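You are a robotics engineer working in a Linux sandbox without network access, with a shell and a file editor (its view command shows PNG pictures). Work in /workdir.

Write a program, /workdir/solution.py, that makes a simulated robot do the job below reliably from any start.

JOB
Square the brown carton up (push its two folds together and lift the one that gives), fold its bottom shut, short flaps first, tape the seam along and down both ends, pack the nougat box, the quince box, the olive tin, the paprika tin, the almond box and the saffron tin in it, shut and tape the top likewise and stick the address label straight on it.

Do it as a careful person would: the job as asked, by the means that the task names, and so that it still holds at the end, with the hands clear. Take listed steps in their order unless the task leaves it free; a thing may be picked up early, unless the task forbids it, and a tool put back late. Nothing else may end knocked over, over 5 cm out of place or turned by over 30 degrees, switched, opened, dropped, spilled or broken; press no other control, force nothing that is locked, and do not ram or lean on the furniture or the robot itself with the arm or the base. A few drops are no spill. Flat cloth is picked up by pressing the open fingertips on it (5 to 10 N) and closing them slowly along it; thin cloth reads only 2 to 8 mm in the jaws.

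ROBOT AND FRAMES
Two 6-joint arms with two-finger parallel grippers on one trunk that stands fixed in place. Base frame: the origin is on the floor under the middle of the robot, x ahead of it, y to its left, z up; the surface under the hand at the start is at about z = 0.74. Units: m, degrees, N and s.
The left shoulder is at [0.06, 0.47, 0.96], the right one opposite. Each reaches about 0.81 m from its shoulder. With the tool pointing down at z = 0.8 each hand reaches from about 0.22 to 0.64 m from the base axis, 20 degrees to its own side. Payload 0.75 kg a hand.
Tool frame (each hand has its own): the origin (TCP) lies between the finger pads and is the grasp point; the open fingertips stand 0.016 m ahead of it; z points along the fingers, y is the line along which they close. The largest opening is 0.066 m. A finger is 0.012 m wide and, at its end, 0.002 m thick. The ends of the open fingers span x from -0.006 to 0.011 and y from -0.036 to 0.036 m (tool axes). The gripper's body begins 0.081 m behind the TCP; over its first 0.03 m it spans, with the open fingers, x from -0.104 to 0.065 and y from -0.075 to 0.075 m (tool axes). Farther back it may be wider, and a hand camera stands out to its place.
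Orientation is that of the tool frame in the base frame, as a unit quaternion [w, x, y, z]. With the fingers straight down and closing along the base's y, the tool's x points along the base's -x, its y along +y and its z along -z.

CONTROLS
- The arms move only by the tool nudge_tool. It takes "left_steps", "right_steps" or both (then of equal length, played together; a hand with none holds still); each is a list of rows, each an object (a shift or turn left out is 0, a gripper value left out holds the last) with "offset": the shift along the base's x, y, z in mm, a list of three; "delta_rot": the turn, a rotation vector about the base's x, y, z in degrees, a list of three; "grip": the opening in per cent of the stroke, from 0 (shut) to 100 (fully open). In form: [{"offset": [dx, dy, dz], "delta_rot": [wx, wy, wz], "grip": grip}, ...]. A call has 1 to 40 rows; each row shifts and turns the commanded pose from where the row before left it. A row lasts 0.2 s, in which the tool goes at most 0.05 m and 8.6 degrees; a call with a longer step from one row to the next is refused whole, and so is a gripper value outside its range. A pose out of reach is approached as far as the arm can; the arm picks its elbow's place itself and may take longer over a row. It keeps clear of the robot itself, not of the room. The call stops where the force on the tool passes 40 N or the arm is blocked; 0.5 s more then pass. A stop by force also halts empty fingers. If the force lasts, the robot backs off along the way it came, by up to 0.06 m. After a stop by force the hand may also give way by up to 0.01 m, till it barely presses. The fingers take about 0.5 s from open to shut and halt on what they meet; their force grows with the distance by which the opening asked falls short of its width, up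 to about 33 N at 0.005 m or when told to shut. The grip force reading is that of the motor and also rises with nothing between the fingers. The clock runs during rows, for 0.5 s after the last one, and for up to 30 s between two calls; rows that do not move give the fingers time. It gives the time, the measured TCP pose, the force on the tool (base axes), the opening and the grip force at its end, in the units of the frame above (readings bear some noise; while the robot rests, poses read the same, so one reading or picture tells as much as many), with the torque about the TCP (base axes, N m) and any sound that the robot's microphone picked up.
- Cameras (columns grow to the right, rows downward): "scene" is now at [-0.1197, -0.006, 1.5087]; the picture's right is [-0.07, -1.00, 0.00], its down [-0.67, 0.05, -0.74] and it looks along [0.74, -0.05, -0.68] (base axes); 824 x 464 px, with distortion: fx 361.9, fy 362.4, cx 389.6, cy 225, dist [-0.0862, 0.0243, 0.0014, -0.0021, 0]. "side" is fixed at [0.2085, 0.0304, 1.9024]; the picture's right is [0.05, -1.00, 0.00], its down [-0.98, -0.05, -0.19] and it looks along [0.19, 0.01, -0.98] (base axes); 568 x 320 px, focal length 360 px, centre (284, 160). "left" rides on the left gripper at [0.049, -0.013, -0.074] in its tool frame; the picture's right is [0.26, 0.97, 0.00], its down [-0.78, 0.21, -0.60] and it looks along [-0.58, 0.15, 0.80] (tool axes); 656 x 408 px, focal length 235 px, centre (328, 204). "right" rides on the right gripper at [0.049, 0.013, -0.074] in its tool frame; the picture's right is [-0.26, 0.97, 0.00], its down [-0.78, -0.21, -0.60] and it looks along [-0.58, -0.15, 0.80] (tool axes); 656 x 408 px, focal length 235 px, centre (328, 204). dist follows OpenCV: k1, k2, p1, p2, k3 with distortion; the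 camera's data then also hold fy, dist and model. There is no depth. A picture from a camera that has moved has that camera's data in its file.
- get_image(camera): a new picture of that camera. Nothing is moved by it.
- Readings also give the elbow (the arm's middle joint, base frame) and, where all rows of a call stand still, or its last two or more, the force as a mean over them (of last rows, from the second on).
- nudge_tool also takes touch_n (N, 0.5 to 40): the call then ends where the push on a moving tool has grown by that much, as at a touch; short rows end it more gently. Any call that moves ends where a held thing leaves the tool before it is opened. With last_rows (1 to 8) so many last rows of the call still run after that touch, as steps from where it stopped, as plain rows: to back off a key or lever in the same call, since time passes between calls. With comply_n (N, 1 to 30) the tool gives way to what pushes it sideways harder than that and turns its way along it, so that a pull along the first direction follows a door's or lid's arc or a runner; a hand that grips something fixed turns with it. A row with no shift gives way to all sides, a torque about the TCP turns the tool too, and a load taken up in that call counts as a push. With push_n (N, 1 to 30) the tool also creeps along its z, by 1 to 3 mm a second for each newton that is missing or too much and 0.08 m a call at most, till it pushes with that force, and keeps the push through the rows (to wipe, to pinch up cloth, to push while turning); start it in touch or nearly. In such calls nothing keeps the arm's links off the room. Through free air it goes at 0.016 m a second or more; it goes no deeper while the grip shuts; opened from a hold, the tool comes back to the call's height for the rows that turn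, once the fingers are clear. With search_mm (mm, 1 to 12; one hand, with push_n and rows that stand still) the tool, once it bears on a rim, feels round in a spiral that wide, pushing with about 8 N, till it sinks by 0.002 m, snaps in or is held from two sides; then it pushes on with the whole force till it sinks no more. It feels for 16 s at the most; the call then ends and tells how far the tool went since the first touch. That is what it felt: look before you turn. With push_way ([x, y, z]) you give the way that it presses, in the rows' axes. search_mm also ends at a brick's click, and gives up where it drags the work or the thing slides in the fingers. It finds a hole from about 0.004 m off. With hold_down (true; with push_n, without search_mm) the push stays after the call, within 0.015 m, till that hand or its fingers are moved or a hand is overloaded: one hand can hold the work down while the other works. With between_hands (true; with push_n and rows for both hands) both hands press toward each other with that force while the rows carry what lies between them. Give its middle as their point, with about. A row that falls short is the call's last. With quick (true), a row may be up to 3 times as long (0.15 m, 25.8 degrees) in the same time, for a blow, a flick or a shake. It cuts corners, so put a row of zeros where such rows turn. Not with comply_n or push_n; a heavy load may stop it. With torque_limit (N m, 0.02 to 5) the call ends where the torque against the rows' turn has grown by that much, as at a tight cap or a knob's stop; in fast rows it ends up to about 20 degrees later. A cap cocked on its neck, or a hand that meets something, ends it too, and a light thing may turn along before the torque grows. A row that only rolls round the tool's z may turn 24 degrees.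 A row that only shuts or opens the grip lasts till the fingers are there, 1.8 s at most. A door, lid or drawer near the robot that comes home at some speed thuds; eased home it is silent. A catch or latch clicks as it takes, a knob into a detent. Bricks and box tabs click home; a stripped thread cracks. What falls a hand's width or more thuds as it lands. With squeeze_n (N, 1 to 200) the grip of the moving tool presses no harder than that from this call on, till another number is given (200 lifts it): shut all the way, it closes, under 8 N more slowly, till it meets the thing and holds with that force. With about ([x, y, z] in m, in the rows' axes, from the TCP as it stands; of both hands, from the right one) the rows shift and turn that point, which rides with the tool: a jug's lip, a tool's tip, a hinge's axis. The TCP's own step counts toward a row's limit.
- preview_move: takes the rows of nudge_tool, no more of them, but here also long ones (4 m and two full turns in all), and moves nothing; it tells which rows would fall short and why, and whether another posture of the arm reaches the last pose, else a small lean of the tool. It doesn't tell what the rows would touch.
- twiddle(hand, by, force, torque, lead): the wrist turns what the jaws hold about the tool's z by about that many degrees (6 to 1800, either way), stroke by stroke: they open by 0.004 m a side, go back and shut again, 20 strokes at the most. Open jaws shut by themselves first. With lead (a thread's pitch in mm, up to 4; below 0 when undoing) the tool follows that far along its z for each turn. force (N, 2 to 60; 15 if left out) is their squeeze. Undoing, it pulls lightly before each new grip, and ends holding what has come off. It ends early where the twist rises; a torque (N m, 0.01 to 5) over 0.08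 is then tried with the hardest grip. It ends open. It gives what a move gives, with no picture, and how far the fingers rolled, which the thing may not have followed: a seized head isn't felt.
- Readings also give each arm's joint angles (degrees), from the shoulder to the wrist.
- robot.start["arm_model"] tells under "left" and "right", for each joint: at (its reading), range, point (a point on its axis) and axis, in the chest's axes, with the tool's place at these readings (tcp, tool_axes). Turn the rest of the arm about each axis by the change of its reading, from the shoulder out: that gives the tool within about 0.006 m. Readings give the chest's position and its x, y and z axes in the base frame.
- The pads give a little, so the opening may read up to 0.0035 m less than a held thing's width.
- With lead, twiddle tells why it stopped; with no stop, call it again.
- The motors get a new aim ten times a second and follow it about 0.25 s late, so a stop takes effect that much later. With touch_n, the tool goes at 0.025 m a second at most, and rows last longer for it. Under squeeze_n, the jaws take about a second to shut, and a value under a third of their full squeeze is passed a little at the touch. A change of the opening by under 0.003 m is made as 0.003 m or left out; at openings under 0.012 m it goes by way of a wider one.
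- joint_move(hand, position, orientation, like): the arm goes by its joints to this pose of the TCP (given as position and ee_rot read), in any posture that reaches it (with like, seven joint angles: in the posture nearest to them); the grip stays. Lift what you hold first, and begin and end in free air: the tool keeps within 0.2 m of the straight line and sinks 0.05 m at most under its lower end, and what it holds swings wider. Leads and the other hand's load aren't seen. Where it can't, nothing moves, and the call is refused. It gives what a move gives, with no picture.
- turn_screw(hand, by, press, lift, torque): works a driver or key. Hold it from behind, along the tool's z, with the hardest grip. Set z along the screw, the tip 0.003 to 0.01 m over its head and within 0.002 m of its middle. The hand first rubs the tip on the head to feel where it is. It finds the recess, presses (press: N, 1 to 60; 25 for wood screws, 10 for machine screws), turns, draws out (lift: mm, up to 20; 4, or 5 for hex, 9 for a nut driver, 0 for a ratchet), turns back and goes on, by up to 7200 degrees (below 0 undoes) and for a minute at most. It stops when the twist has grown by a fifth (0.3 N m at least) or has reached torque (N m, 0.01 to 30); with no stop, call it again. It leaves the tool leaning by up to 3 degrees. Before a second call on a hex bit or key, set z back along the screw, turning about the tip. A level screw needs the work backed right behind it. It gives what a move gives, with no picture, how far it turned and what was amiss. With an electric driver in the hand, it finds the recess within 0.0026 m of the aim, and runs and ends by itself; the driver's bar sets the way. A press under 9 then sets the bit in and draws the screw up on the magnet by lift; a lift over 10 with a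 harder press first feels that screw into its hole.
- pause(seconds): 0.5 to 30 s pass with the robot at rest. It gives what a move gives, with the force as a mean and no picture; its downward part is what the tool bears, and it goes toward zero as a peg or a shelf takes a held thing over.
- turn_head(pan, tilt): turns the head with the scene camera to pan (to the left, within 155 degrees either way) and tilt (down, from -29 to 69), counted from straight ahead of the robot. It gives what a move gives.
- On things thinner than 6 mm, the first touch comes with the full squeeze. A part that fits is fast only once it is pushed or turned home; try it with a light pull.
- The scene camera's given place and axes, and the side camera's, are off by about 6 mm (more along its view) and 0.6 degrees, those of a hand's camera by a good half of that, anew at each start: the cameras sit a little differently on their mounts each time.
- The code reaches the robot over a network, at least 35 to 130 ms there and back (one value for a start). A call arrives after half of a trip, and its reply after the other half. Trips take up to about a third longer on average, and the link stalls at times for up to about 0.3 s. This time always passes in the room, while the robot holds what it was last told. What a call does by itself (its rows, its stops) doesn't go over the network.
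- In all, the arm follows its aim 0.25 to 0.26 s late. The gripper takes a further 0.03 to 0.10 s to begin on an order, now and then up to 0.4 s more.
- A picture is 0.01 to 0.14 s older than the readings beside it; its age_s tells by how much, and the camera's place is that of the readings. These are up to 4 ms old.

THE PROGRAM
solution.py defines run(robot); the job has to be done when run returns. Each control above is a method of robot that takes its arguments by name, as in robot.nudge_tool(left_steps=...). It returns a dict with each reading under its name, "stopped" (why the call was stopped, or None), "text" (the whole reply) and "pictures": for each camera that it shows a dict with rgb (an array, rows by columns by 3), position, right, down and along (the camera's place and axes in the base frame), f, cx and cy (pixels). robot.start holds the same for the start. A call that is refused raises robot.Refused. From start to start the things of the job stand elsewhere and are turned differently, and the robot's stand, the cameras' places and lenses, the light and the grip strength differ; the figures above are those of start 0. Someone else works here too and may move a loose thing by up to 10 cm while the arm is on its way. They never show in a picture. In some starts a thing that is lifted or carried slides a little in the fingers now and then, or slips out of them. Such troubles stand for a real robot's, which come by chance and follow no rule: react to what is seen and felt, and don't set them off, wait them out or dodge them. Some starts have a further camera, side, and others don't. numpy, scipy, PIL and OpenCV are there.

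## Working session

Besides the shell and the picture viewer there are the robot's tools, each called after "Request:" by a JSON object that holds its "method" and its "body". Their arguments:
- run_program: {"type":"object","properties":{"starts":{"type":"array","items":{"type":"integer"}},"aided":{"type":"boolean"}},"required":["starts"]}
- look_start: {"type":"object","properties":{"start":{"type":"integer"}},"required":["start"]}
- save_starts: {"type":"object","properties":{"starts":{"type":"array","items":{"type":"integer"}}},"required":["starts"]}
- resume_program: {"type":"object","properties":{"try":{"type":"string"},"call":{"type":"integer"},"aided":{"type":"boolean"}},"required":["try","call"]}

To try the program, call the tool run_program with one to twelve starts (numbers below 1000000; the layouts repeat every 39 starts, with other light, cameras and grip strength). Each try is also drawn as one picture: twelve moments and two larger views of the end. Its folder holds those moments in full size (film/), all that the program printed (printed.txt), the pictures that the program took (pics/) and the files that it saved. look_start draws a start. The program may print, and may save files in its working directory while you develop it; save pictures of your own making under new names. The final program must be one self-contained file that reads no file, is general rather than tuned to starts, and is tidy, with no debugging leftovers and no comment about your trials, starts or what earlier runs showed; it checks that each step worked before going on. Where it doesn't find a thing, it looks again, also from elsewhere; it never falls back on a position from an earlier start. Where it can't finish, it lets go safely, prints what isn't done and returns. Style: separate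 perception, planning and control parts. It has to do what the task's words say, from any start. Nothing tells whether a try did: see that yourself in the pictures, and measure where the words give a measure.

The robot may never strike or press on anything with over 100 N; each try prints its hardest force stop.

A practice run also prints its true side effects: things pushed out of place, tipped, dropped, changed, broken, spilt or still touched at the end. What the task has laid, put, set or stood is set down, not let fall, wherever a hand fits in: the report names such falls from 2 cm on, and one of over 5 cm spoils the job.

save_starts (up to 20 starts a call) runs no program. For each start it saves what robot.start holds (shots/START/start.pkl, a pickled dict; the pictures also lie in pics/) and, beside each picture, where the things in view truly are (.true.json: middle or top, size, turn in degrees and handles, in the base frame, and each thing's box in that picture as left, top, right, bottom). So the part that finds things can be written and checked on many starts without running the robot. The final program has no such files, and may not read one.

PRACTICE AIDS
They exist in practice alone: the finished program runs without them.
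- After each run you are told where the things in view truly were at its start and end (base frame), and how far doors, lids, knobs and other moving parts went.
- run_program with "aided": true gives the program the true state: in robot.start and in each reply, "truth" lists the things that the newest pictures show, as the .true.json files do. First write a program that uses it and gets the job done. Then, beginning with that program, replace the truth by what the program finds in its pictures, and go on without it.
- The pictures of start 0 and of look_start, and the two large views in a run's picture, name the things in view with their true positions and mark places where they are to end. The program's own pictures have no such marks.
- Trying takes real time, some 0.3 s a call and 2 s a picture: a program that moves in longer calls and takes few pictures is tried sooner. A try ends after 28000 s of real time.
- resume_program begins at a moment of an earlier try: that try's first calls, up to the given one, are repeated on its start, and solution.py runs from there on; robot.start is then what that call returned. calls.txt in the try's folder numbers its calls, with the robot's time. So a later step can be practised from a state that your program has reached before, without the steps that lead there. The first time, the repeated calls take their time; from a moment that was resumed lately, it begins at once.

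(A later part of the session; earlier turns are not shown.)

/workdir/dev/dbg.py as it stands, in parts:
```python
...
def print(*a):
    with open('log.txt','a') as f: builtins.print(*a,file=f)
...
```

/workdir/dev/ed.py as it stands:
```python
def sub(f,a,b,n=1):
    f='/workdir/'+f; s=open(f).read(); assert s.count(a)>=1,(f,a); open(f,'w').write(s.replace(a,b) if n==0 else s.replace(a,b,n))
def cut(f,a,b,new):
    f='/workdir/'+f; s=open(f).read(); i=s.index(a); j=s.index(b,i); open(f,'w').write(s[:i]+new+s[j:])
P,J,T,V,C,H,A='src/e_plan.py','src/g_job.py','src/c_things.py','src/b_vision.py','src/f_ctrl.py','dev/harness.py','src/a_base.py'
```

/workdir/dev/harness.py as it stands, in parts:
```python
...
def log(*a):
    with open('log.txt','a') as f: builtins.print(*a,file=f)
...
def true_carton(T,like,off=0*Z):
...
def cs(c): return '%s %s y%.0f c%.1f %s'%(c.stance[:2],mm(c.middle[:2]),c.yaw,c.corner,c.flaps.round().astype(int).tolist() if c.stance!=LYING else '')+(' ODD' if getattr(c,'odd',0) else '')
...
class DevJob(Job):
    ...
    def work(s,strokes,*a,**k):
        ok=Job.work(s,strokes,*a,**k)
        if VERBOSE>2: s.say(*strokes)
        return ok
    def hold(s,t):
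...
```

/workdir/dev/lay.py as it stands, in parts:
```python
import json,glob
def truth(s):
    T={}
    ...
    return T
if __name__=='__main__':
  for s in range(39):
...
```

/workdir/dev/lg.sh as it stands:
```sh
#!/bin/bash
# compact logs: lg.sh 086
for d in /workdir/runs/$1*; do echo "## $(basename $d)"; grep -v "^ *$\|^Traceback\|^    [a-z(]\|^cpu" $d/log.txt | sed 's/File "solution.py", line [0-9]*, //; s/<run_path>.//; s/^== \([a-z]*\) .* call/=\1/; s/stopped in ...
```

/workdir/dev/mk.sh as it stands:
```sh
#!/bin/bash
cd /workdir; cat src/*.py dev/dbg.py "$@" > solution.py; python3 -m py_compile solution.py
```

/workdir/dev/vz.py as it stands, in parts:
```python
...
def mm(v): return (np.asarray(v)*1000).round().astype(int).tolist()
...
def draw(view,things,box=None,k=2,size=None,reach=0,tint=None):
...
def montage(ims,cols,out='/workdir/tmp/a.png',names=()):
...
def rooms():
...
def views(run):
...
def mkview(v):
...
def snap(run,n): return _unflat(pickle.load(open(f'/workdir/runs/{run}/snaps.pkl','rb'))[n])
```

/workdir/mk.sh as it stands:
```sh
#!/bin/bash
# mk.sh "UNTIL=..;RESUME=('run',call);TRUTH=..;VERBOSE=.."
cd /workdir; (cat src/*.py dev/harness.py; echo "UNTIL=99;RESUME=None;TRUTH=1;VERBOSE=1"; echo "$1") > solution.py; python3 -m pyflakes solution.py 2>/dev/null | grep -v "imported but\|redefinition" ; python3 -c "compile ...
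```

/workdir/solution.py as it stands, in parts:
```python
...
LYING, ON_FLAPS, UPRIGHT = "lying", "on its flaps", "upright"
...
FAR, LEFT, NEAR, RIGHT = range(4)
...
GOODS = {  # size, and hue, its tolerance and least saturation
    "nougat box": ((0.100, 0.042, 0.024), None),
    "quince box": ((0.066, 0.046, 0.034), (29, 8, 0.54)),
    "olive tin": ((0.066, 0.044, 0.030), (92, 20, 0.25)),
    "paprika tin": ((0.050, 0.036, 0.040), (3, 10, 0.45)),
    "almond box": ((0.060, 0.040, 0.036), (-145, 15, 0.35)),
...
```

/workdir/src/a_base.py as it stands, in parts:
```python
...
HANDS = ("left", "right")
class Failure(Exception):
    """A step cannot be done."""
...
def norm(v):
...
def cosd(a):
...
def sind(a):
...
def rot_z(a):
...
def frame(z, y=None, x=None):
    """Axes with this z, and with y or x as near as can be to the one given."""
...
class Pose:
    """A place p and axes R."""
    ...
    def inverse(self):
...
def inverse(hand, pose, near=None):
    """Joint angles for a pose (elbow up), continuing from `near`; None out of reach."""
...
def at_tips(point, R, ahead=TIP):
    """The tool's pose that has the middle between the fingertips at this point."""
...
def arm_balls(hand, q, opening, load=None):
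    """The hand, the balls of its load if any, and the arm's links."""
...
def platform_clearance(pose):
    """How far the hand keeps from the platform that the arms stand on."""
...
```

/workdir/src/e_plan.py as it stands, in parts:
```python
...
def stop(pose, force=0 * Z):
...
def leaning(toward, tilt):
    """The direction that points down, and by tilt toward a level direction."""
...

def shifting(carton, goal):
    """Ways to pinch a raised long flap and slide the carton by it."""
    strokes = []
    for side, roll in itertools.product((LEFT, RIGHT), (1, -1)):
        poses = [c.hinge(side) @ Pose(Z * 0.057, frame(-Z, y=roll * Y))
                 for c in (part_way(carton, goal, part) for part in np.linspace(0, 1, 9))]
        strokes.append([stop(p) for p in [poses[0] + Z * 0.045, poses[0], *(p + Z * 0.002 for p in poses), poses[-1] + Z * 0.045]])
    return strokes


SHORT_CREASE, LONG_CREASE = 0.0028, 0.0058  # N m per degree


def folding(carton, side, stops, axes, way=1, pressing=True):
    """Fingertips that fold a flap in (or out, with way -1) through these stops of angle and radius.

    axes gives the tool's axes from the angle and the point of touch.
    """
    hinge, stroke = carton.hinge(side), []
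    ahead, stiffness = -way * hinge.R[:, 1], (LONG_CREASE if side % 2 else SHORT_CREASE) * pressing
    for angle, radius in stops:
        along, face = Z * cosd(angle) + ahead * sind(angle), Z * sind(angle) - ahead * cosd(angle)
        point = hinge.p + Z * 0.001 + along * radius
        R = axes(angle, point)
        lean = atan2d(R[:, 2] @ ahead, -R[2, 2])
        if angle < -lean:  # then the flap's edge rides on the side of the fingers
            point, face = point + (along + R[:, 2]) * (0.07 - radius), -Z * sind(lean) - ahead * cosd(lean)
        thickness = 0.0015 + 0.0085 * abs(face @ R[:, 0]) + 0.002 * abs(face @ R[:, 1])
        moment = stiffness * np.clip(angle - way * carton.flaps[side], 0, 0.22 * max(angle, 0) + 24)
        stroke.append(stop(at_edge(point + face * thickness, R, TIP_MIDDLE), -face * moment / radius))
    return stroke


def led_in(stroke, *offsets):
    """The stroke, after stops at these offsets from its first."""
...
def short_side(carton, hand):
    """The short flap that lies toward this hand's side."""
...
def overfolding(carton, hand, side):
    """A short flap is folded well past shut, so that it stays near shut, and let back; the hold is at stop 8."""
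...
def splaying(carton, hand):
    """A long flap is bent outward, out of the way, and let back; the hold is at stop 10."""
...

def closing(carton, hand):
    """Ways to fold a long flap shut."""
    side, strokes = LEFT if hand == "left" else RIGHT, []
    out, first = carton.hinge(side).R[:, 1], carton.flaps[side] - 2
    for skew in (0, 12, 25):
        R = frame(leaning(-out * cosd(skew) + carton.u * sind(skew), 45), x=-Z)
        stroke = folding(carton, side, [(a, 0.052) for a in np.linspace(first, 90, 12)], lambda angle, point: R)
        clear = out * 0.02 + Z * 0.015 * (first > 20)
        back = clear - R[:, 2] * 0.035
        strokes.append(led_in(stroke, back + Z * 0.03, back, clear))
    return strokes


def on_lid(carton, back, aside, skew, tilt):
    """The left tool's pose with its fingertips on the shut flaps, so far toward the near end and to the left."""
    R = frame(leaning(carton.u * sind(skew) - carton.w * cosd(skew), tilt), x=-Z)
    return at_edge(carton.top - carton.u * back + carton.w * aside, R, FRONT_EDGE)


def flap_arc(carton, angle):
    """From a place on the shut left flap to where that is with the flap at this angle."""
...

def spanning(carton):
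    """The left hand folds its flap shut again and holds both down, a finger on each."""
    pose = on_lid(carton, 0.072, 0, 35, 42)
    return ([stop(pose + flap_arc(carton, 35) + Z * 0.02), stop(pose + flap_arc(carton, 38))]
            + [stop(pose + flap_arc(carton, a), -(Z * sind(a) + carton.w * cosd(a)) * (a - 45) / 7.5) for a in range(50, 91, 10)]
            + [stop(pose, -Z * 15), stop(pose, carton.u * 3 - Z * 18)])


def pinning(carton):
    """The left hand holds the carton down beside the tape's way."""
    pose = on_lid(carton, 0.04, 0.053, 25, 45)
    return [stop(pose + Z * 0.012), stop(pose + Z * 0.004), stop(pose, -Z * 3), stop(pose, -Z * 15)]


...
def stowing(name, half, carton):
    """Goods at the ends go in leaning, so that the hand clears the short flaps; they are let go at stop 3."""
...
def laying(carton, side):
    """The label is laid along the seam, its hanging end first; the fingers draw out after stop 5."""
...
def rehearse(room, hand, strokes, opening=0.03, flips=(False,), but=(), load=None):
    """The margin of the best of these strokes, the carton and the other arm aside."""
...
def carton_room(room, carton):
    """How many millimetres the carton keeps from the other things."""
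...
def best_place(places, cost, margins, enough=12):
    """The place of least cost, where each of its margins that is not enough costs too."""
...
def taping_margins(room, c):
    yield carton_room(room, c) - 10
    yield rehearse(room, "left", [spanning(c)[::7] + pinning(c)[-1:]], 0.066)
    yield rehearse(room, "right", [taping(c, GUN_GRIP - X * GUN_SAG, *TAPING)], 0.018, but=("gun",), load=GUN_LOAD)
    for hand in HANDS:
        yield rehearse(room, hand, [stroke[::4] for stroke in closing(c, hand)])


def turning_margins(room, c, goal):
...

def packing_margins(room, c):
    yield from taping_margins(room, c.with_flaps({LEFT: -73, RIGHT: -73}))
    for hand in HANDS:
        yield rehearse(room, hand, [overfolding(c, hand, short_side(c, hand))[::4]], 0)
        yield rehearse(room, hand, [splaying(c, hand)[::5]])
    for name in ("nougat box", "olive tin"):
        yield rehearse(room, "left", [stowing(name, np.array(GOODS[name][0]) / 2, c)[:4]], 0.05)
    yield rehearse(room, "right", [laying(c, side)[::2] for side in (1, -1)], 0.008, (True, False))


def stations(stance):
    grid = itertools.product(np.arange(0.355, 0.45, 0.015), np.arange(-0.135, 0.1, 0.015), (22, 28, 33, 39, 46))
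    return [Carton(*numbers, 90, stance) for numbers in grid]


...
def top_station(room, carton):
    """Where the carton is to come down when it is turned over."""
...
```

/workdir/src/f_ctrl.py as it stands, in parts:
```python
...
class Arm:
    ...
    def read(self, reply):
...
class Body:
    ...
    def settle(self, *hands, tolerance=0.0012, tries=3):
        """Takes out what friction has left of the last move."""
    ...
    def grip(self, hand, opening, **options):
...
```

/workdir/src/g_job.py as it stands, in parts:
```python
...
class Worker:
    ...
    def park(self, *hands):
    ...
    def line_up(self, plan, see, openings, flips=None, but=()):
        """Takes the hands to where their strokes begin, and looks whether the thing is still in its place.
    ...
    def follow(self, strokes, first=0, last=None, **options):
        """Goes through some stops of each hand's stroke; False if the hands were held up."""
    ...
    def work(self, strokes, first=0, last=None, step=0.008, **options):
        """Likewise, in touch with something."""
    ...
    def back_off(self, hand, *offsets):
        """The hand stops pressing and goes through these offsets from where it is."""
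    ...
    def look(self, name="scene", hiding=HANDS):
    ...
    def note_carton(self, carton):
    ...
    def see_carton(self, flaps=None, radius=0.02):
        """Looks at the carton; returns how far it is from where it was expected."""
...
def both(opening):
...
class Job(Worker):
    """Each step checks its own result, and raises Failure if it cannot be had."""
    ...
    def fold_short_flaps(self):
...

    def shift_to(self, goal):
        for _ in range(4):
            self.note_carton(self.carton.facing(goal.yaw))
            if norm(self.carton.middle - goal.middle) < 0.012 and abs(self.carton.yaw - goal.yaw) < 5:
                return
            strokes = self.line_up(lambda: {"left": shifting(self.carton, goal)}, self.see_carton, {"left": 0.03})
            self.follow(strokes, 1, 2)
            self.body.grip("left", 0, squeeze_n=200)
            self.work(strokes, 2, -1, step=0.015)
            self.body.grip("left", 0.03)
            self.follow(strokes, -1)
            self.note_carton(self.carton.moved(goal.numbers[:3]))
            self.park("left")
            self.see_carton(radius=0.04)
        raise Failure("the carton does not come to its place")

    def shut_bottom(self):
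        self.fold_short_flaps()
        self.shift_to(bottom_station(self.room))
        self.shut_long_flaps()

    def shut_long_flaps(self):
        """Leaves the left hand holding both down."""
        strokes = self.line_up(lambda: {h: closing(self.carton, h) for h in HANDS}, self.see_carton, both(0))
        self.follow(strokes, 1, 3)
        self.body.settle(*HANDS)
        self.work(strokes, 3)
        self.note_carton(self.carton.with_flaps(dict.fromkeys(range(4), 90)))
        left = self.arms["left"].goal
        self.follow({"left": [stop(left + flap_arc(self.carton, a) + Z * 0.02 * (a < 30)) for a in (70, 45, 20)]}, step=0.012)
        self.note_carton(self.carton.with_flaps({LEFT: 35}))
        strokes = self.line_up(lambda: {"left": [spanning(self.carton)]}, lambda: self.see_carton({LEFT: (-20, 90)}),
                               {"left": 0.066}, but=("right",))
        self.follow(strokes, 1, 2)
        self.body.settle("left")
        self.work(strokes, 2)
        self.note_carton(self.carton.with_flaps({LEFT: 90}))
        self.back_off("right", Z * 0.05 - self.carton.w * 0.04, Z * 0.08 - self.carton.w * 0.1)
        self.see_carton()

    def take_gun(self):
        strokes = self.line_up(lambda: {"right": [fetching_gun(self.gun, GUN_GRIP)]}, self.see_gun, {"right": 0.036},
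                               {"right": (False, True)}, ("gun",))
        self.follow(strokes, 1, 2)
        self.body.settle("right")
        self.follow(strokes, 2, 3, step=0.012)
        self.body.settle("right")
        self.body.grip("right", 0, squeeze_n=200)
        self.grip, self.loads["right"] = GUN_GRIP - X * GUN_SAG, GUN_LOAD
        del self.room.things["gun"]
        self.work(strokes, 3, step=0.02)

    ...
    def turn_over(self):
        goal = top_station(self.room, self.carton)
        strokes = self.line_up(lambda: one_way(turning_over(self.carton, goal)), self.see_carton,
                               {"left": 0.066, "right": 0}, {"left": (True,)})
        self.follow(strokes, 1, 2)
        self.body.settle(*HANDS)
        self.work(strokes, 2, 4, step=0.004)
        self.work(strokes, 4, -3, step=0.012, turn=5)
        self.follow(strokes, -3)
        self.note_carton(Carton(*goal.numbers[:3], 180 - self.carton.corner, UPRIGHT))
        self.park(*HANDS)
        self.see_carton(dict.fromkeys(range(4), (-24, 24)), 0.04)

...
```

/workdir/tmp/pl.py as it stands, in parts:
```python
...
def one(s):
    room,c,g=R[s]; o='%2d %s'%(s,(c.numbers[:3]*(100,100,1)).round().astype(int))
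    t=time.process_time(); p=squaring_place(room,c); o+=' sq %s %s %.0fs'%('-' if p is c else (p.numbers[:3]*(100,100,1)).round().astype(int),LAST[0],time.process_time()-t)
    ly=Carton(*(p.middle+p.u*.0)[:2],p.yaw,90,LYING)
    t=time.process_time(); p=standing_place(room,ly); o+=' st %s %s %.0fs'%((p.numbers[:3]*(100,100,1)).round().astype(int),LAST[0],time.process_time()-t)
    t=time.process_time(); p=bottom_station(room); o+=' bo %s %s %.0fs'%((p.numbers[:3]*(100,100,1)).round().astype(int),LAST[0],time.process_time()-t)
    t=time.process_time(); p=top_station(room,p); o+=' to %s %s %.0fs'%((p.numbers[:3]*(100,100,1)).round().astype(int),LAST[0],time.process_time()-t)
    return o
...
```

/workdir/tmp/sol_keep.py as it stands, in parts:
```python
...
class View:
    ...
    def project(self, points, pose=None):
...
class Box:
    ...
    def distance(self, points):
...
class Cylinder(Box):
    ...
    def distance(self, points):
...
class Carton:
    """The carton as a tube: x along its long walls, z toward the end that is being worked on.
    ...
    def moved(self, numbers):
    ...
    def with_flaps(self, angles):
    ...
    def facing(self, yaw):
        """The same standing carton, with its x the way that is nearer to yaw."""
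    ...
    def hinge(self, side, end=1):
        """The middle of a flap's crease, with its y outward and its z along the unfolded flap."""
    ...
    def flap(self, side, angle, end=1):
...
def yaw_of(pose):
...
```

```bash
cd /workdir && export PYTHONPATH=dev:tmp:$PYTHONPATH OMP_NUM_THREADS=1 && cat > tmp/e.py <<'E'
from ed import *
cut(P,'def shifting(carton, goal):','SHORT_CREASE, LONG','''def shifting(carton, goal):
    """Ways to pinch a raised long flap and slide the carton by it."""
    strokes = []
    for skew, side, roll in itertools.product((0, 20, -20), (LEFT, RIGHT), (1, -1)):
        poses = [c.flap(side, c.flaps[side]).pose @ Pose(Z * 0.021, frame(leaning(X, skew), y=roll * Y))
                 for c in (part_way(carton, goal, part) for part in np.linspace(0, 1, 9))]
        before, after = (pose - pose.R[:, 2] * 0.045 for pose in (poses[0], poses[-1]))
        strokes.append([stop(p) for p in [before, poses[0], *(p + Z * 0.002 for p in poses), after]])
    return strokes


''')
sub(P,'''    ahead, stiffness = -way * hinge.R[:, 1], (LONG_CREASE if side % 2 else SHORT_CREASE) * pressing
''','''    ahead, stiffness = -way * hinge.R[:, 1], (LONG_CREASE if side % 2 else SHORT_CREASE) * pressing
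    spring = 48 if carton.stance == UPRIGHT and side % 2 and way > 0 else 24  # a flap that was splayed springs back farther
''')
sub(P,"0.22 * max(angle, 0) + 24)","0.22 * max(angle, 0) + spring)")
cut(P,'def closing(carton, hand):','def on_lid','''def closing(carton, hand, last=90):
    """Ways to fold a long flap in; if it is not to be shut, the hand lets it back after stop -4."""
    side, strokes = LEFT if hand == "left" else RIGHT, []
    out, first = carton.hinge(side).R[:, 1], carton.flaps[side] - 2
    for skew in (0, 12, 25):
        R = frame(leaning(-out * cosd(skew) + carton.u * sind(skew), 45), x=-Z)
        stroke = folding(carton, side, [(a, 0.052) for a in np.linspace(first, last, 12)], lambda angle, point: R)
        if last < 90:
            stroke += folding(carton, side, [(last - a, 0.052) for a in (40, 80)], lambda angle, point: R, pressing=False)
            stroke.append(stop(stroke[-1][0] + out * 0.02 - R[:, 2] * 0.04))
        clear = out * 0.02 + Z * 0.015 * (first > 20)
        back = clear - R[:, 2] * 0.035
        strokes.append(led_in(stroke, back + Z * 0.03, back, clear))
    return strokes


''')
cut(P,'def spanning(carton):','def pinning','''def sprung_back(carton):
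    """A long flap that was folded shut stands no farther open than this."""
    return 35 if carton.stance == ON_FLAPS else 15


def spanning(carton):
    """The left hand folds its flap shut again and holds both down, a finger on each."""
    pose, first = on_lid(carton, 0.072, 0, 35, 42), sprung_back(carton)
    force = 18 if carton.stance == ON_FLAPS else 22
    return ([stop(pose + flap_arc(carton, first) + Z * 0.02), stop(pose + flap_arc(carton, first + 3))]
            + [stop(pose + flap_arc(carton, a), -(Z * sind(a) + carton.w * cosd(a)) * (a - first - 10) / 7.5)
               for a in np.linspace(first + 15, 90, 5)]
            + [stop(pose, -Z * (force - 3)), stop(pose, carton.u * 3 - Z * force)])


''')
cut(P,'def packing_margins','def stations','''def packing_margins(room, c):
    splayed = c.with_flaps({LEFT: -73, RIGHT: -73})
    yield carton_room(room, splayed) - 10
    for hand in HANDS:
        yield rehearse(room, hand, [overfolding(c, hand, short_side(c, hand))[::4]], 0)
        yield rehearse(room, hand, [splaying(c, hand)[::5]])
        yield rehearse(room, hand, [stroke[::4] for stroke in closing(splayed, hand, RAISED)], 0)
    for name in ("nougat box", "olive tin"):
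        yield rehearse(room, "left", [stowing(name, np.array(GOODS[name][0]) / 2, c)[:4]], 0.05)


''')
sub(P,'''        yield rehearse(room, hand, [stroke[::4] for stroke in closing(c, hand)])
''','''        yield rehearse(room, hand, [stroke[::4] for stroke in closing(c, hand)], 0)
    if c.stance == UPRIGHT:
        yield rehearse(room, "right", [laying(c, side)[::2] for side in (1, -1)], 0.008, (True, False))
''')
sub(P,'''SHORT_CREASE, LONG_CREASE = 0.0028, 0.0058  # N m per degree
''','''SHORT_CREASE, LONG_CREASE = 0.0028, 0.0058  # N m per degree
RAISED = 55  # a splayed flap that is folded in so far stays about upright
''')
s=open(P).read(); s=s[:s.index('def stations(stance):')]+'''def stations(carton):
    grid = itertools.product(np.arange(0.355, 0.45, 0.015), np.arange(-0.135, 0.1, 0.015), (22, 28, 33, 39, 46))
    return [carton.moved(numbers) for numbers in grid]


def taping_station(room, carton):
    """Where the carton is to stand to be shut and taped."""
    def cost(c):
        return 0 if c is carton else 2.5 + 20 * norm(c.middle - carton.middle) + 0.02 * abs(c.yaw - carton.yaw)

    return best_place([carton] + stations(carton), cost, lambda c: taping_margins(room, c))


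def packing_station(room, carton):
    """Where the carton is to come down when it is turned over."""
    def cost(c):
        return 60 * norm(c.middle[:2] - (0.38, -0.04)) + 0.15 * abs(c.yaw - 31)

    return best_place(stations(Carton(*carton.numbers, UPRIGHT)), cost,
                      lambda c: itertools.chain(turning_margins(room, carton, c), packing_margins(room, c)))
'''; open(P,'w').write(s)
cut(J,'    def shift_to(self, goal):','    def take_gun','''    def shift_to_station(self):
        """Slides the carton to where the tape gun reaches all of it."""
        for _ in range(4):
            self.note_carton(self.carton.facing(33))
            goal = taping_station(self.room, self.carton)
            if goal is self.carton or max(self.carton.flaps[[LEFT, RIGHT]]) > 60:
                return
            strokes = self.line_up(lambda: {"left": shifting(self.carton, goal)}, self.see_carton, {"left": 0.03})
            self.follow(strokes, 1, 2)
            self.body.grip("left", 0, squeeze_n=200)
            self.work(strokes, 2, -1, step=0.015)
            self.body.grip("left", 0.03)
            self.follow(strokes, -1)
            self.note_carton(goal)
            self.park("left")
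            self.see_carton(radius=0.04)

    def shut_bottom(self):
        self.fold_short_flaps()
        self.shut_long_flaps()

    def fold_long_flaps(self, last):
        strokes = self.line_up(lambda: {h: closing(self.carton, h, last) for h in HANDS}, self.see_carton, both(0))
        self.follow(strokes, 1, 3)
        self.body.settle(*HANDS)
        self.work(strokes, 3)

    def raise_long_flaps(self):
        for _ in range(3):
            self.fold_long_flaps(RAISED)
            self.note_carton(self.carton.with_flaps({LEFT: -10, RIGHT: -10}))
            self.park(*HANDS)
            self.see_carton(dict.fromkeys((LEFT, RIGHT), (-90, 30)), 0.04)
            if min(self.carton.flaps[[LEFT, RIGHT]]) > -35:
                return

    def shut_long_flaps(self):
        """Leaves the left hand holding both down."""
        for _ in range(4):
            self.shift_to_station()
            self.fold_long_flaps(90)
            self.note_carton(self.carton.with_flaps(dict.fromkeys(range(4), 90)))
            self.span_long_flaps()
            self.back_off("right", Z * 0.05 - self.carton.w * 0.04, Z * 0.08 - self.carton.w * 0.1)
            self.see_carton()
            miss = self.arms["left"].pose.p - spanning(self.carton)[-1][0].p
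            if abs(miss @ self.carton.w) < 0.012 and miss[2] < 0.006:
                return
            self.let_flaps_back()
            self.park(*HANDS)
            self.see_carton(dict.fromkeys((LEFT, RIGHT), (0, 90)), 0.04)
        raise Failure("the long flaps do not shut")

    def let_flaps_back(self):
        left, rest = self.arms["left"].goal, sprung_back(self.carton)
        self.follow({"left": [stop(left + flap_arc(self.carton, a) + Z * 0.02 * (a < rest)) for a in (70, rest + 10, rest - 15)]},
                    step=0.012)
        self.note_carton(self.carton.with_flaps({LEFT: rest + 5}))

    def span_long_flaps(self):
        """The left hand takes both flaps over."""
        self.let_flaps_back()
        strokes = self.line_up(lambda: {"left": [spanning(self.carton)]}, self.see_carton, {"left": 0.066}, but=("right",))
        self.follow(strokes, 1, 2)
        self.body.settle("left")
        self.work(strokes, 2)
        self.note_carton(self.carton.with_flaps({LEFT: 90}))

''')
sub(J,"goal = top_station(","goal = packing_station(")
sub(J,'''        self.fold_short_flaps()
        self.shut_long_flaps()

    def stick''','''        self.fold_short_flaps()
        self.raise_long_flaps()
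        self.shut_long_flaps()

    def stick''')
sub(J,"lambda: {\"left\": [spanning(self.carton)]}, self.see_carton,","lambda: {\"left\": [spanning(self.carton)]}, lambda: self.see_carton({LEFT: (-20, 90)}),\n                              ")
sub(H,'''        ok=Job.work(s,strokes,*a,**k)
''','''        ok=Job.work(s,strokes,*a,**k)
        if VERBOSE>3: s.look(); c=true_carton(s.seen,s.carton,s.off); log('  now',s.robot.n,c and cs(c))
''')
E
python3 tmp/e.py; sed -i 's/p=bottom_station(room)/p=taping_station(room,p.facing(33).with_flaps({0:85,2:85}))/; s/p=top_station(room,p)\(.*\)$/p=packing_station(room,p.with_flaps(dict.fromkeys(range(4),0)))\1\n    t=time.process_time(); p=taping_station(room,p.with_flaps({0:85,2:85,1:-10,3:-10})); o+=" tt %s %s %.0fs"%((p.numbers[:3]*(100,100,1)).round().astype(int),LAST[0],time.process_time()-t)/' tmp/pl.py; python3 tmp/pl.py 0 2 3 11 15 17 23 35 36| sed 's/ sq .* bo / bo /'; grep -n "carton.flaps\|with_flaps" src/e_plan.py | head -20
```

```text
 0 [ 43   1 -74] bo [36 -6 33] [40, 29, 15, 16, 33] 1s to [38  1 33] [-3, 10, 50, 31, 9, 12, 26, 20, 23, 18, 24] 3s tt [37 -3 33] [55, 20, 11, 17, 31, 21] 1s
 2 [ 41  -6 -89] bo [36 -6 33] [40, 29, 15, 16, 33] 1s to [37 -5 33] [-9, 17, 30, 22, 13, 16, 19, 32, 30, 5, 15] 3s tt [37 -5 33] [30, 21, 13, 19, 33, 20] 0s
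 3 [  31   -8 -119] bo [36 -6 33] [40, 29, 15, 16, 33] 1s to [37 -3 28] [-3, 20, 43, 18, 12, 10, 23, 34, 33, 14, 21] 2s tt [37 -3 28] [56, 14, 10, 12, 34, 15] 0s
11 [ 46   1 -80] bo [36 -6 33] [40, 29, 15, 16, 33] 1s to [38  1 33] [-3, 10, 50, 31, 9, 12, 26, 20, 23, 18, 24] 3s tt [37 -3 33] [55, 20, 11, 17, 31, 21] 1s
15 [ 41  11 -70] bo [36 -5 33] [5, 27, 9, 26, 34] 1s to [45  4 28] [-3, -4, 34, 11, 14, 7, 29, 6, 19, 18, 23] 4s tt [37 -3 33] [15, 20, 11, 17, 31, 21] 1s
17 [ 40   0 -91] bo [36 -6 33] [40, 29, 15, 16, 33] 1s to [38 -2 33] [-3, 10, 20, 27, 11, 13, 23, 27, 25, 17, 22] 3s tt [37 -3 33] [32, 20, 11, 17, 31, 21] 0s
23 [  36    0 -116] bo [36 -6 33] [40, 29, 15, 16, 33] 1s to [38  1 33] [-3, 10, 50, 31, 9, 12, 26, 20, 23, 18, 24] 3s tt [37 -3 33] [55, 20, 11, 17, 31, 21] 1s
35 [ 38  14 -76] bo [36 -5 33] [5, 27, 9, 26, 34] 1s to [42  9 28] [-3, -1, 13, 31, 11, 7, 24, 4, 20, 18, 24] 3s tt [37  0 28] [9, 13, 5, 10, 30, 15] 1s
36 [ 43 -11 -87] bo [36 -8 39] [26, 18, 12, 23, 26] 0s to [36 -5 28] [-3, 22, 13, 18, 12, 12, 22, 37, 36, 10, 19] 2s tt [37 -5 28] [16, 15, 11, 13, 35, 15] 0s
241:        moment = stiffness * np.clip(angle - way * carton.flaps[side], 0, 0.22 * max(angle, 0) + spring)
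272:    first = min(carton.flaps[side], 85)
288:    first = min(-carton.flaps[side], 60)
298:    out, first = carton.hinge(side).R[:, 1], carton.flaps[side] - 2
573:    splayed = c.with_flaps({LEFT: -73, RIGHT: -73})
```

```bash
cd /workdir && ./mk.sh "RESUME=[('086_start3',328),('086_start17',338),('086_start14',124)];VERBOSE=2"
```

```text
(no output)
```

Request:
{"method": "resume_program", "body": {"try": "086_start3", "call": 328, "aided": true}}

```text
start 3: the program ran to its end; ended at 910 s after 137 calls; force stops 0; side effects: none; picture: runs/088_start3/film.png
truly, at the start (base frame, m): brown carton middle [0.348, -0.019, 0.742], turned -118.0 degrees; nougat box middle [0.568, 0.365, 0.762], turned -76.0 degrees; brown carton inside top [0.311, 0.001, 0.813], turned -118.0 degrees; quince box middle [0.478, 0.396, 0.767], turned -76.0 degrees; olive tin middle [0.503, 0.295, 0.765], turned -76.0 degrees; paprika tin middle [0.398, 0.386, 0.77], turned -76.0 degrees; almond box middle [0.425, 0.276, 0.768], turned -76.0 degrees; saffron tin middle [0.35, 0.316, 0.762], turned -76.0 degrees; address label middle [0.33, -0.521, 0.815], turned -75.0 degrees; goods board middle [0.471, 0.341, 0.745], turned -76.0 degrees; brown carton left wall middle [0.364, 0.012, 0.748], turned to 2.0 degrees (shut 90.0, open 0.0); brown carton left top flap middle [0.435, -0.026, 0.748], turned to 0.0 degrees (shut 90.0, open 0.0); brown carton front top flap middle [0.421, -0.059, 0.742], turned to 0.0 degrees (shut 90.0, open 0.0); brown carton back wall middle [0.281, -0.142, 0.751], turned to 178.0 degrees (shut 90.0, open 0.0); brown carton left bottom flap middle [0.294, 0.05, 0.748], turned to 0.0 degrees (shut 90.0, open 0.0); brown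 carton front bottom flap middle [0.274, 0.021, 0.742], turned to 0.0 degrees (shut 90.0, open 0.0)
truly, at the end (base frame, m): brown carton middle [0.328, 0.018, 0.79], turned 32.0 degrees; nougat box middle [0.416, -0.013, 0.759], turned -59.0 degrees; brown carton inside top [0.365, -0.043, 0.748], turned 32.0 degrees; quince box middle [0.39, -0.066, 0.76], turned -68.0 degrees; olive tin middle [0.304, -0.056, 0.762], turned -58.0 degrees; paprika tin middle [0.348, -0.009, 0.763], turned -56.0 degrees; almond box middle [0.382, -0.066, 0.795], turned -58.0 degrees; saffron tin middle [0.354, -0.018, 0.795], turned -57.0 degrees; address label middle [0.33, -0.521, 0.815], turned -75.0 degrees; label feeder middle [0.367, -0.51, 0.777], turned -75.0 degrees; green tape gun middle [0.389, -0.313, 0.769], turned 11.0 degrees; goods board middle [0.471, 0.341, 0.745], turned -76.0 degrees
truly, parts that move: brown carton left wall turns from 90 (shut) to 0 (open) degrees: 2 at the start, 2 to 88.9 on the way, 88.9 at the end; brown carton left top flap turns from 90 (shut) to 0 (open) degrees: 0 at the start, -0.2 to 139.5 on the way, 90.7 at the end; brown carton front top flap turns from 90 (shut) to 0 (open) degrees: 0 at the start, -72.3 to 90.5 on the way, 90.4 at the end; brown carton back wall turns from 90 (shut) to 0 (open) degrees: 178 at the start, 91.1 to 178 on the way, 91.1 at the end; brown carton left bottom flap turns from 90 (shut) to 0 (open) degrees: 0 at the start, 0 to 89.9 on the way, 89.7 at the end; brown carton front bottom flap turns from 90 (shut) to 0 (open) degrees: 0 at the start, 0 to 90.1 on the way, 90 at the end; brown carton back top flap turns from 90 (shut) to 0 (open) degrees: -70.9 at the start, -70.9 to 90.4 on the way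, 90.3 at the end; brown carton right top flap turns from 90 (shut) to 0 (open) degrees: -0 at the start, -0 to 144.2 on the way, 90.8 at the end
```

```bash
cd /workdir; dev/lg.sh 088 200
```

```text
## 088_start3
=folding 328 t631 
  line_up 331 up [369, -27] y27 c92.0 [0, -72, 0, -71] d [0, -1] 0.2 0.2
  t667 fold_short_flaps l:[438, 13, 819] sh[-3, -5, 4] F[-2, -1, 3] w0.0 r:[296, -66, 821] sh[2, 2, 4] F[3, 3, 4] w0.0
  held up [369, -27] y27 c92.0 [144, -71, 140, -74]
  fold_short_flaps 342 ? up [368, -28] y27 c92.5 [84, -70, 82, -72]
  line_up 345 up [369, -27] y27 c92.0 [87, -72, 84, -71] d [-1, -1] 0.1 0.5
  raise_long_flaps 354 ? up [372, -42] y31 c92.6 [83, 7, 81, 9]
  line_up 357 up [375, -42] y31 c91.7 [87, 7, 84, 8] d [-3, 0] -0.4 0.8
  <lambda> 365 up [375, -42] y32 c91.1 [90, 30, 90, 90] d [0, -2] -0.8 1.6
  shut_long_flaps 372 up [375, -42] y32 c91.1 [90, 90, 92, 90] d [-1, -1] 0.0 1.0
=taping 372 t750 
   gun 386 al -133 sd -15 up 31 p 62 roll 3 yaw 8 | true al -134 sd -17 up 31 p 63 roll 4 yaw 7 shift [7, 1, 4] turn [ 0. -5. -1.] w21.7 
   gun 388 al -135 sd 0 up 30 p 62 roll -0 yaw 5 | true al -135 sd -2 up 28 p 62 roll 1 yaw 4 shift [7, 1, 2] turn [-1. -4. -1.] w21.7 
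   gun 390 al -137 sd -3 up -42 p 75 roll 0 yaw 10 | true al -135 sd -5 up -44 p 75 roll 1 yaw 10 shift [7, 1, 4] turn [ 1. -5. -1.] w21.7 
   gun 394 al -42 sd 2 up 12 p 65 roll -0 yaw 1 | true al -40 sd 0 up 12 p 66 roll 1 yaw -3 shift [7, 1, 3] turn [-2. -4. -0.] w21.9 
  pin 397 up [376, -43] y32 c91.1 [92, 90, 93, 90] d [1, 0] -0.6 0.3
   gun 400 al 38 sd 0 up 12 p 56 roll 0 yaw -0 | true al 37 sd -1 up 13 p 57 roll 1 yaw -1 shift [7, 2, 3] turn [ 0. -5.  0.] w21.9 
   gun 402 al 90 sd -1 up 12 p 44 roll -0 yaw 0 | true al 89 sd 1 up 13 p 44 roll 0 yaw -1 shift [7, 2, 3] turn [ 0. -4.  0.] w21.9 
   gun 404 al 131 sd -1 up -21 p 36 roll 1 yaw -0 | true al 133 sd 0 up -22 p 37 roll 1 yaw -1 shift [7, 0, 3] turn [-0. -5. -1.] w21.7 
  green tape gun 426  [1, 1, 0] 0 tilt 0
  tape 428 ? up [376, -43] y32 c91.6 [90, 90, 90, 89]
  taped True lid 0.29 near 0.11 far 0.15
=sticking 432 t850 
  address label 434  [0, 1, 1] 0 tilt 0
  !436 t857 send  right hand out of reach, approached as far as the arm can  [2.1, 0.1, 0.5] [0.4, -0.2, 1.3]
  !438 t858 send  right hand out of reach, approached as far as the arm can  [1.7, 0.0, 1.0] [1.3, -1.2, 2.0]
  line_up 447 up [376, -42] y32 c91.1 [92, 90, 92, 90] d [1, -1] -0.4 0.1
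== end call 465 t910 
```

```bash
cd /workdir; export PYTHONPATH=dev:tmp:$PYTHONPATH OMP_NUM_THREADS=1; cat > tmp/l1.py <<'E'
from vz import *
ims=[];N=[]
for v in views(sys.argv[1]):
    if v['n']<int(sys.argv[2]): continue
    w=mkview(v); w.clear[:]=1; t=v['T'].get('address label'); print(v['n'],v['name'],v['by'][0],t and (t['centre'],t['yaw'],t['tilt']),mm(v['tools']['right'].p),mm(v['label'].pose.p))
    if v['name']=='scene': p=w.project(v['carton'].top-(0,.2,0)); ims.append(draw(w,[],np.r_[p-(170,110),p+(170,101)],size=(440,274)))
    else: ims.append(draw(w,[],(0,0,656,408),size=(440,274)))
    N.append(v['n'])
montage(ims,3,names=N)
E
python3 tmp/l1.py 088_start3 433
```

```text
434 right look_closely ([0.33, -0.521, 0.815], -75.0, 0) [336, -511, 986] [337, -520, 816]
437 right stick_label ([0.33, -0.521, 0.815], -75.0, 0) [266, -541, 837] [339, -521, 816]
442 right stick_label ([0.33, -0.521, 0.815], -75.0, 0) [318, -523, 944] [339, -521, 816]
443 scene stick_label ([0.33, -0.521, 0.815], -75.0, 0) [318, -523, 944] [339, -521, 816]
447 scene see_carton ([0.33, -0.521, 0.815], -75.0, 0) [361, -91, 959] [339, -521, 816]
465 scene stick_label ([0.33, -0.521, 0.815], -75.0, 0) [331, -471, 1060] [339, -521, 816]
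```

View /workdir/tmp/a.png

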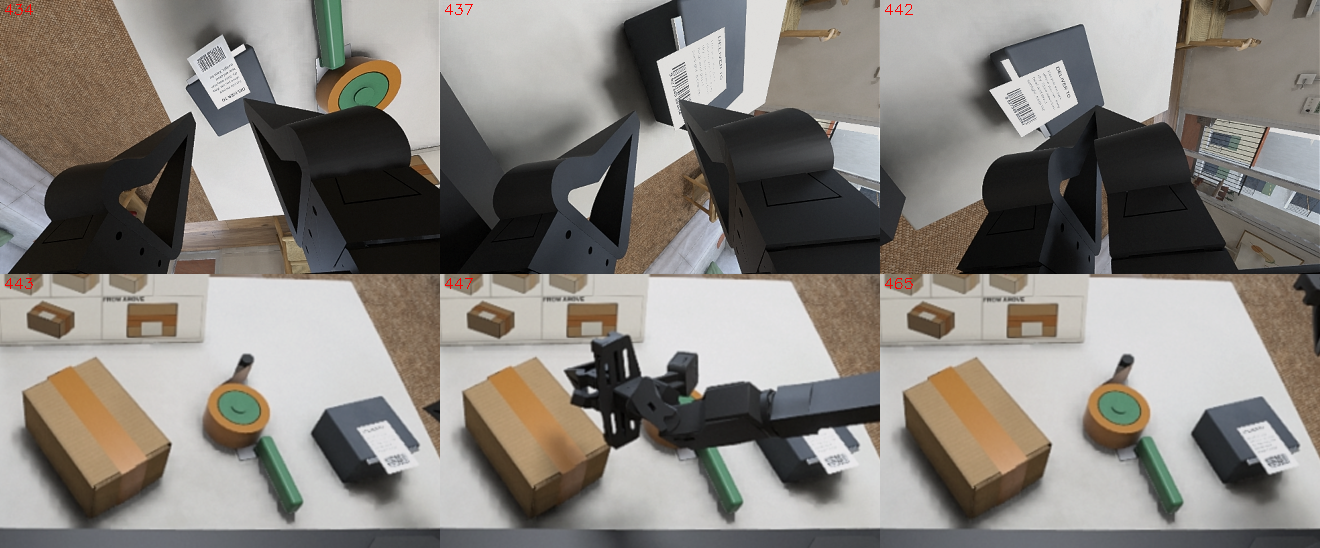

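```bash
cd /workdir && export PYTHONPATH=dev:tmp:$PYTHONPATH OMP_NUM_THREADS=1; cat > tmp/l2.py <<'E'
from vz import *
V={v['n']:v for v in views('088_start3')}; S=snap('088_start3',432); room=S['room']
p=V[437]['tools']['right']; print(mm(p.p),p.R.round(2)*100,inverse('right',p),'hull',platform_clearance(p)*1000)
b=arm_balls('right',inverse('right',p),.03); print('balls',1000*(room.things['platform'][0].distance(b[:-8,:3])-b[:-8,3]).min())
def peel(label,pitch,side,skew=0):
    way=label.pose.R[:,0]
    tool = at_tips(label.pose.p - way * 0.033, frame(leaning(rot_z(skew)@way, 90 - pitch), y=side * Z))
    return [stop(tool + way * ahead + Z * up) for ahead, up in ((-0.018, 0.04), (-0.018, 0.002), (0, 0), (0.023, 0.057), (0.023, 0.12))]
for s,(room,c,g) in sorted(rooms().items()):
    l=room.things['feeder'][0]; o=''
    for pitch in (35,45,55,65):
        o+=' |'+' '.join('%3d'%rehearse(room,'right',[peel(l,pitch,side)],.03,(False,True),('feeder',)) for side in (1,-1))+' h%3d'%(1000*platform_clearance(peel(l,pitch,1)[1][0]))
    print('%2d'%s,mm(l.pose.p[:2]),'%3d'%yaw_of(l.pose),o)
E
python3 tmp/l2.py; grep -n "HAND_HULL\|platform_clearance" src/*.py | grep -v a_base; grep -n -i -A28 "def label\|def peel" tmp/steps.py | head -70
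```

```text
[266, -541, 837] [[-26.  69.  68.]
 [ 97.  18.  18.]
 [  0.  71. -71.]] [-56.9  -4.6 166.6  88.9  42.1 -63.6] hull 11.138116355395077
balls 22.08819387489405
 0 [487, -440]  25  | 18  18 h 95 | 12  12 h 98 |  8   8 h106 | 11  11 h118
 1 [423, -495] -20  | 15  15 h 16 | 10  10 h 24 |  5   5 h 44 |  5   5 h 52
 2 [346, -504]   7  |-99 -99 h-18 |  6   6 h  3 |  7   7 h 23 |  3   3 h 43
 3 [330, -521]  14  | -9  -9 h-18 | 10  10 h  3 | 14  14 h 23 | 11  11 h 43
 4 [416, -535] -18  |  4   4 h 10 |  2   2 h 24 |  0 -40 h 39 |  1   1 h 46
 5 [380, -476]   3  |-99 -99 h -1 |  0   0 h 19 | -2  -2 h 23 | -1  -1 h 43
 6 [464, -512]  18  | 23  23 h 67 | 16  16 h 74 | 10  10 h 82 | 11  11 h 94
 7 [480, -471]  -8  |  3   3 h 80 |  0   0 h 88 | -2  -2 h 97 |  4   4 h109
 8 [476, -562]   9  | 19  19 h 76 | 13  13 h 89 |  8   8 h 97 | 11  11 h110
 9 [417, -437]  16  |  8   8 h 23 |  4   4 h 27 |  2   2 h 48 |  2   2 h 60
10 [488, -485] -25  | 20  20 h 79 | 14  14 h 83 |  9   9 h 91 | 12  12 h102
11 [473, -434]  -5  |  6   6 h 73 |  2   2 h 85 |  0   0 h 94 |  4   4 h106
12 [450, -517]  22  | 29  29 h 57 | 21  21 h 60 | 14  14 h 68 | 14  14 h 80
13 [498, -527] -18  |  6   6 h 92 |  2   2 h 96 |  0   0 h104 |  6   6 h116
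14 [517, -440] -31  |  9  10 h104 | 15  16 h112 | 19  19 h119 | 17  21 h130
15 [452, -326] -22  | 29  38 h 44 | 31  31 h 48 | 24  24 h 56 | 20  23 h 70
16 [395, -370] -32  | 35  38 h -1 | 21  36 h  8 | 29  29 h 23 | 22  25 h 43
17 [437, -415]   0  |  4   4 h 53 |  2   2 h 58 |  0   0 h 66 |  2   2 h 79
18 [479, -486] -13  |  7   7 h 77 |  3   3 h 81 |  0   0 h 90 |  5   5 h102
19 [514, -417] -13  | 15  15 h104 | 10  10 h116 |  7   7 h125 | 12  12 h137
20 [421, -459]  21  | 18  18 h 27 | 13  13 h 31 |  8   8 h 48 |  7   7 h 63
21 [419, -497]  24  | 23  23 h 26 | 21  21 h 30 | 15  15 h 48 | 13  13 h 61
22 [437, -415]   0  |  4   4 h 53 |  2   2 h 58 |  0   0 h 66 |  2   2 h 79
23 [487, -420]   4  |  0   0 h 88 | -3  -3 h103 | -6  -6 h112 |  3   3 h125
24 [520, -506]  13  | 13  13 h104 |  8   8 h131 |  5   5 h139 | 11  11 h152
25 [406, -440] -23  | 21  21 h -1 | 22  22 h 21 | 15  15 h 25 | 12  12 h 43
26 [451, -516] -21  | 12  12 h 43 |  7   7 h 47 |  3   3 h 55 |  5   5 h 70
27 [504, -504]  -6  | -1  -1 h104 | -5  -5 h115 | -8  -8 h123 |  4   4 h136
28 [519, -492]  11  |  9   9 h104 |  4   4 h131 |  1   1 h139 |  9   9 h152
29 [448, -465]  32  | 30  30 h 60 | 23  23 h 64 | 16  16 h 71 | 15  15 h 82
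30 [529, -506]  -9  |  0   0 h104 | -4  -4 h136 | -5  -5 h144 |  7   7 h157
31 [436, -511]  37  | 38  32 h 53 | 32  15 h 57 | 25  25 h 63 | 22  21 h 74
32 [469, -522]  29  | 35  29 h 79 | 27  27 h 83 | 21  21 h 91 | 20  19 h101
33 [430, -508]  -2  |  0   0 h 43 |  0   0 h 47 | -4  -4 h 56 |  0   0 h 70
34 [463, -442]  26  | 20  20 h 71 | 14  14 h 75 |  9   9 h 82 | 10  10 h 94
35 [431, -337] -33  | 33  45 h 23 | 19  38 h 26 | 32  32 h 48 | 22  29 h 55
36 [453, -550]  14  | 26  26 h 59 | 18  18 h 63 | 12  12 h 72 | 13  13 h 84
37 [474, -427] -11  | 14  14 h 74 |  8   8 h 78 |  4   4 h 87 |  8   8 h 99
38 [402, -480]  34  | 26  26 h 16 | 27  27 h 24 | 20  20 h 41 | 17  17 h 48
235:def label_pick(b,c,yaw,pitch=35):
236-    h=heading(yaw+90); tip=c-h*.033; opts=[]
237-    for s in (1,-1):
238-        P=at_tips(tip,frame(h*cosd(pitch)-Z*sind(pitch),y=s*Z)); opts.append([P-h*.035+Z*.06,P-h*.035,P,P+h*.023+Z*.057,P+h*.023+Z*.12])
239-    P,q=choose(b,'right',opts,(False,True)); b.travel({'right':q},grip={'right':.03}); b.go(right=P[1]); b.settle('right'); b.go(right=P[2],step=.01); b.settle('right'); b.pic('right')
240-    print(b.grip('right',0,squeeze_n=200)); b.pic('right'); b.go(right=P[3],step=.006,free=False,say=True); lsay(b,'scene','side','right'); b.go(right=P[4],step=.015,say=True); lsay(b,'scene','side','right')
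241-    return np.sign(P[0].R[2,1])
242:def label_stick(b,s,pitch=25):
243-    top,t,left=seam(b); u=-t; c=top-left*.034; R=frame(u*cosd(pitch)-Z*sind(pitch),y=s*Z)
244-    P=[at_tips(c+u*(.045-.078*cosd(a))+Z*(.078*sind(a)+.003),R) for a in (30,20,10,0)]; print(solve('right',[P[0]+Z*.06]+P),solve('right',[P[0]+Z*.06]+P,True))
245-    b.travel({'right':inverse('right',P[0]+Z*.07,b.right.q)}); b.go(right=P[0]+Z*.015); b.settle('right'); lsay(b)
246-    b.go(right=P,step=.005,free=False,say=True); lsay(b,'scene','side','right')
247-    RL=frame(-Z*cosd(35)-left*sind(35),x=-Z); W=lambda a:Pose(c+u*a-RL@vec(.011,0,TIP),RL); f=wrench(-Z*4,RL[:,2]*TIP)
248-    jgo(b,'left',W(.02)+Z*.06,grip={'left':.02}); b.go(left=W(.02)+Z*.008); b.settle('left'); b.go(left=[W(.02),W(.02)],push={'left':[0*Z,f]},step=.004,free=False,say=True); lsay(b,'scene','side','left')
249-    b.grip('right',.008); b.go(right=P[-1]-u*.04+Z*.004,step=.005,free=False,say=True); b.go(right=P[-1]-u*.07+Z*.08); lsay(b,'scene','side','left')
250-    b.go(left=[W(-.03),W(.03)],step=.008,free=False,say=True); b.go(left=[W(.03),W(.03)+Z*.1+left*.05],push={'left':0*Z}); lsay(b,'scene','side','left')
251-
252-GR=GR0; PW,PT=5,7
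253-def tape_far(b):
254-    top,t,left=seam(b); p=top-t*.135-Z*.045; wall=top-t*(.108+.012)-Z*.045
255-    jgo(b,'right',gunpose(p+Z*.095,60,t)@GR,free=False)
256-    gun_move(b,[(wall-t*.015+Z*.095,0*t,60),(wall-t*.015,0*t,60)],t,step=.02,free=True); b.settle('right'); gsay(b,GR,'scene','right')
257-    gun_move(b,[(wall,0*t,60),(wall,t*PW,60),(wall+Z*.04,t*PW,60)],t)
258-    gun_move(b,[(top-t*.108+(-t*cosd(a)+Z*sind(a))*.012,(t*cosd(a)*PW-Z*sind(a)*PT),60) for a in (0,30,60,90)],t)
259-    gun_move(b,[(top-t*.04+Z*.012,-Z*PT,56)],t); gsay(b,GR,'scene','right')
260-def tape_near(b):
261-    top,t,left=seam(b)
262-    for S in ([(top+t*.03+Z*.012,-Z*PT+t*2,48)],[(top+t*.1+Z*.012,-Z*PT+t*2,40)],[(top+t*.108+(t*sind(a)+Z*cosd(a))*.012,-t*sind(a)*PW-Z*cosd(a)*PT*.7+(t*cosd(a)-Z*sind(a))*2,38) for a in (0,30,60,90)],[(top+t*.12-Z*.055,-Z*2-t*PW,38)]):
263-        gun_move(b,S,t); b.pic('side','scene')
264-    gun_move(b,[(top+t*.135-Z*.05,0*t,42),(top+t*.145-Z*.02,0*t,44),(top+t*.14+Z*.06,0*t,48)],t,step=.015)
```

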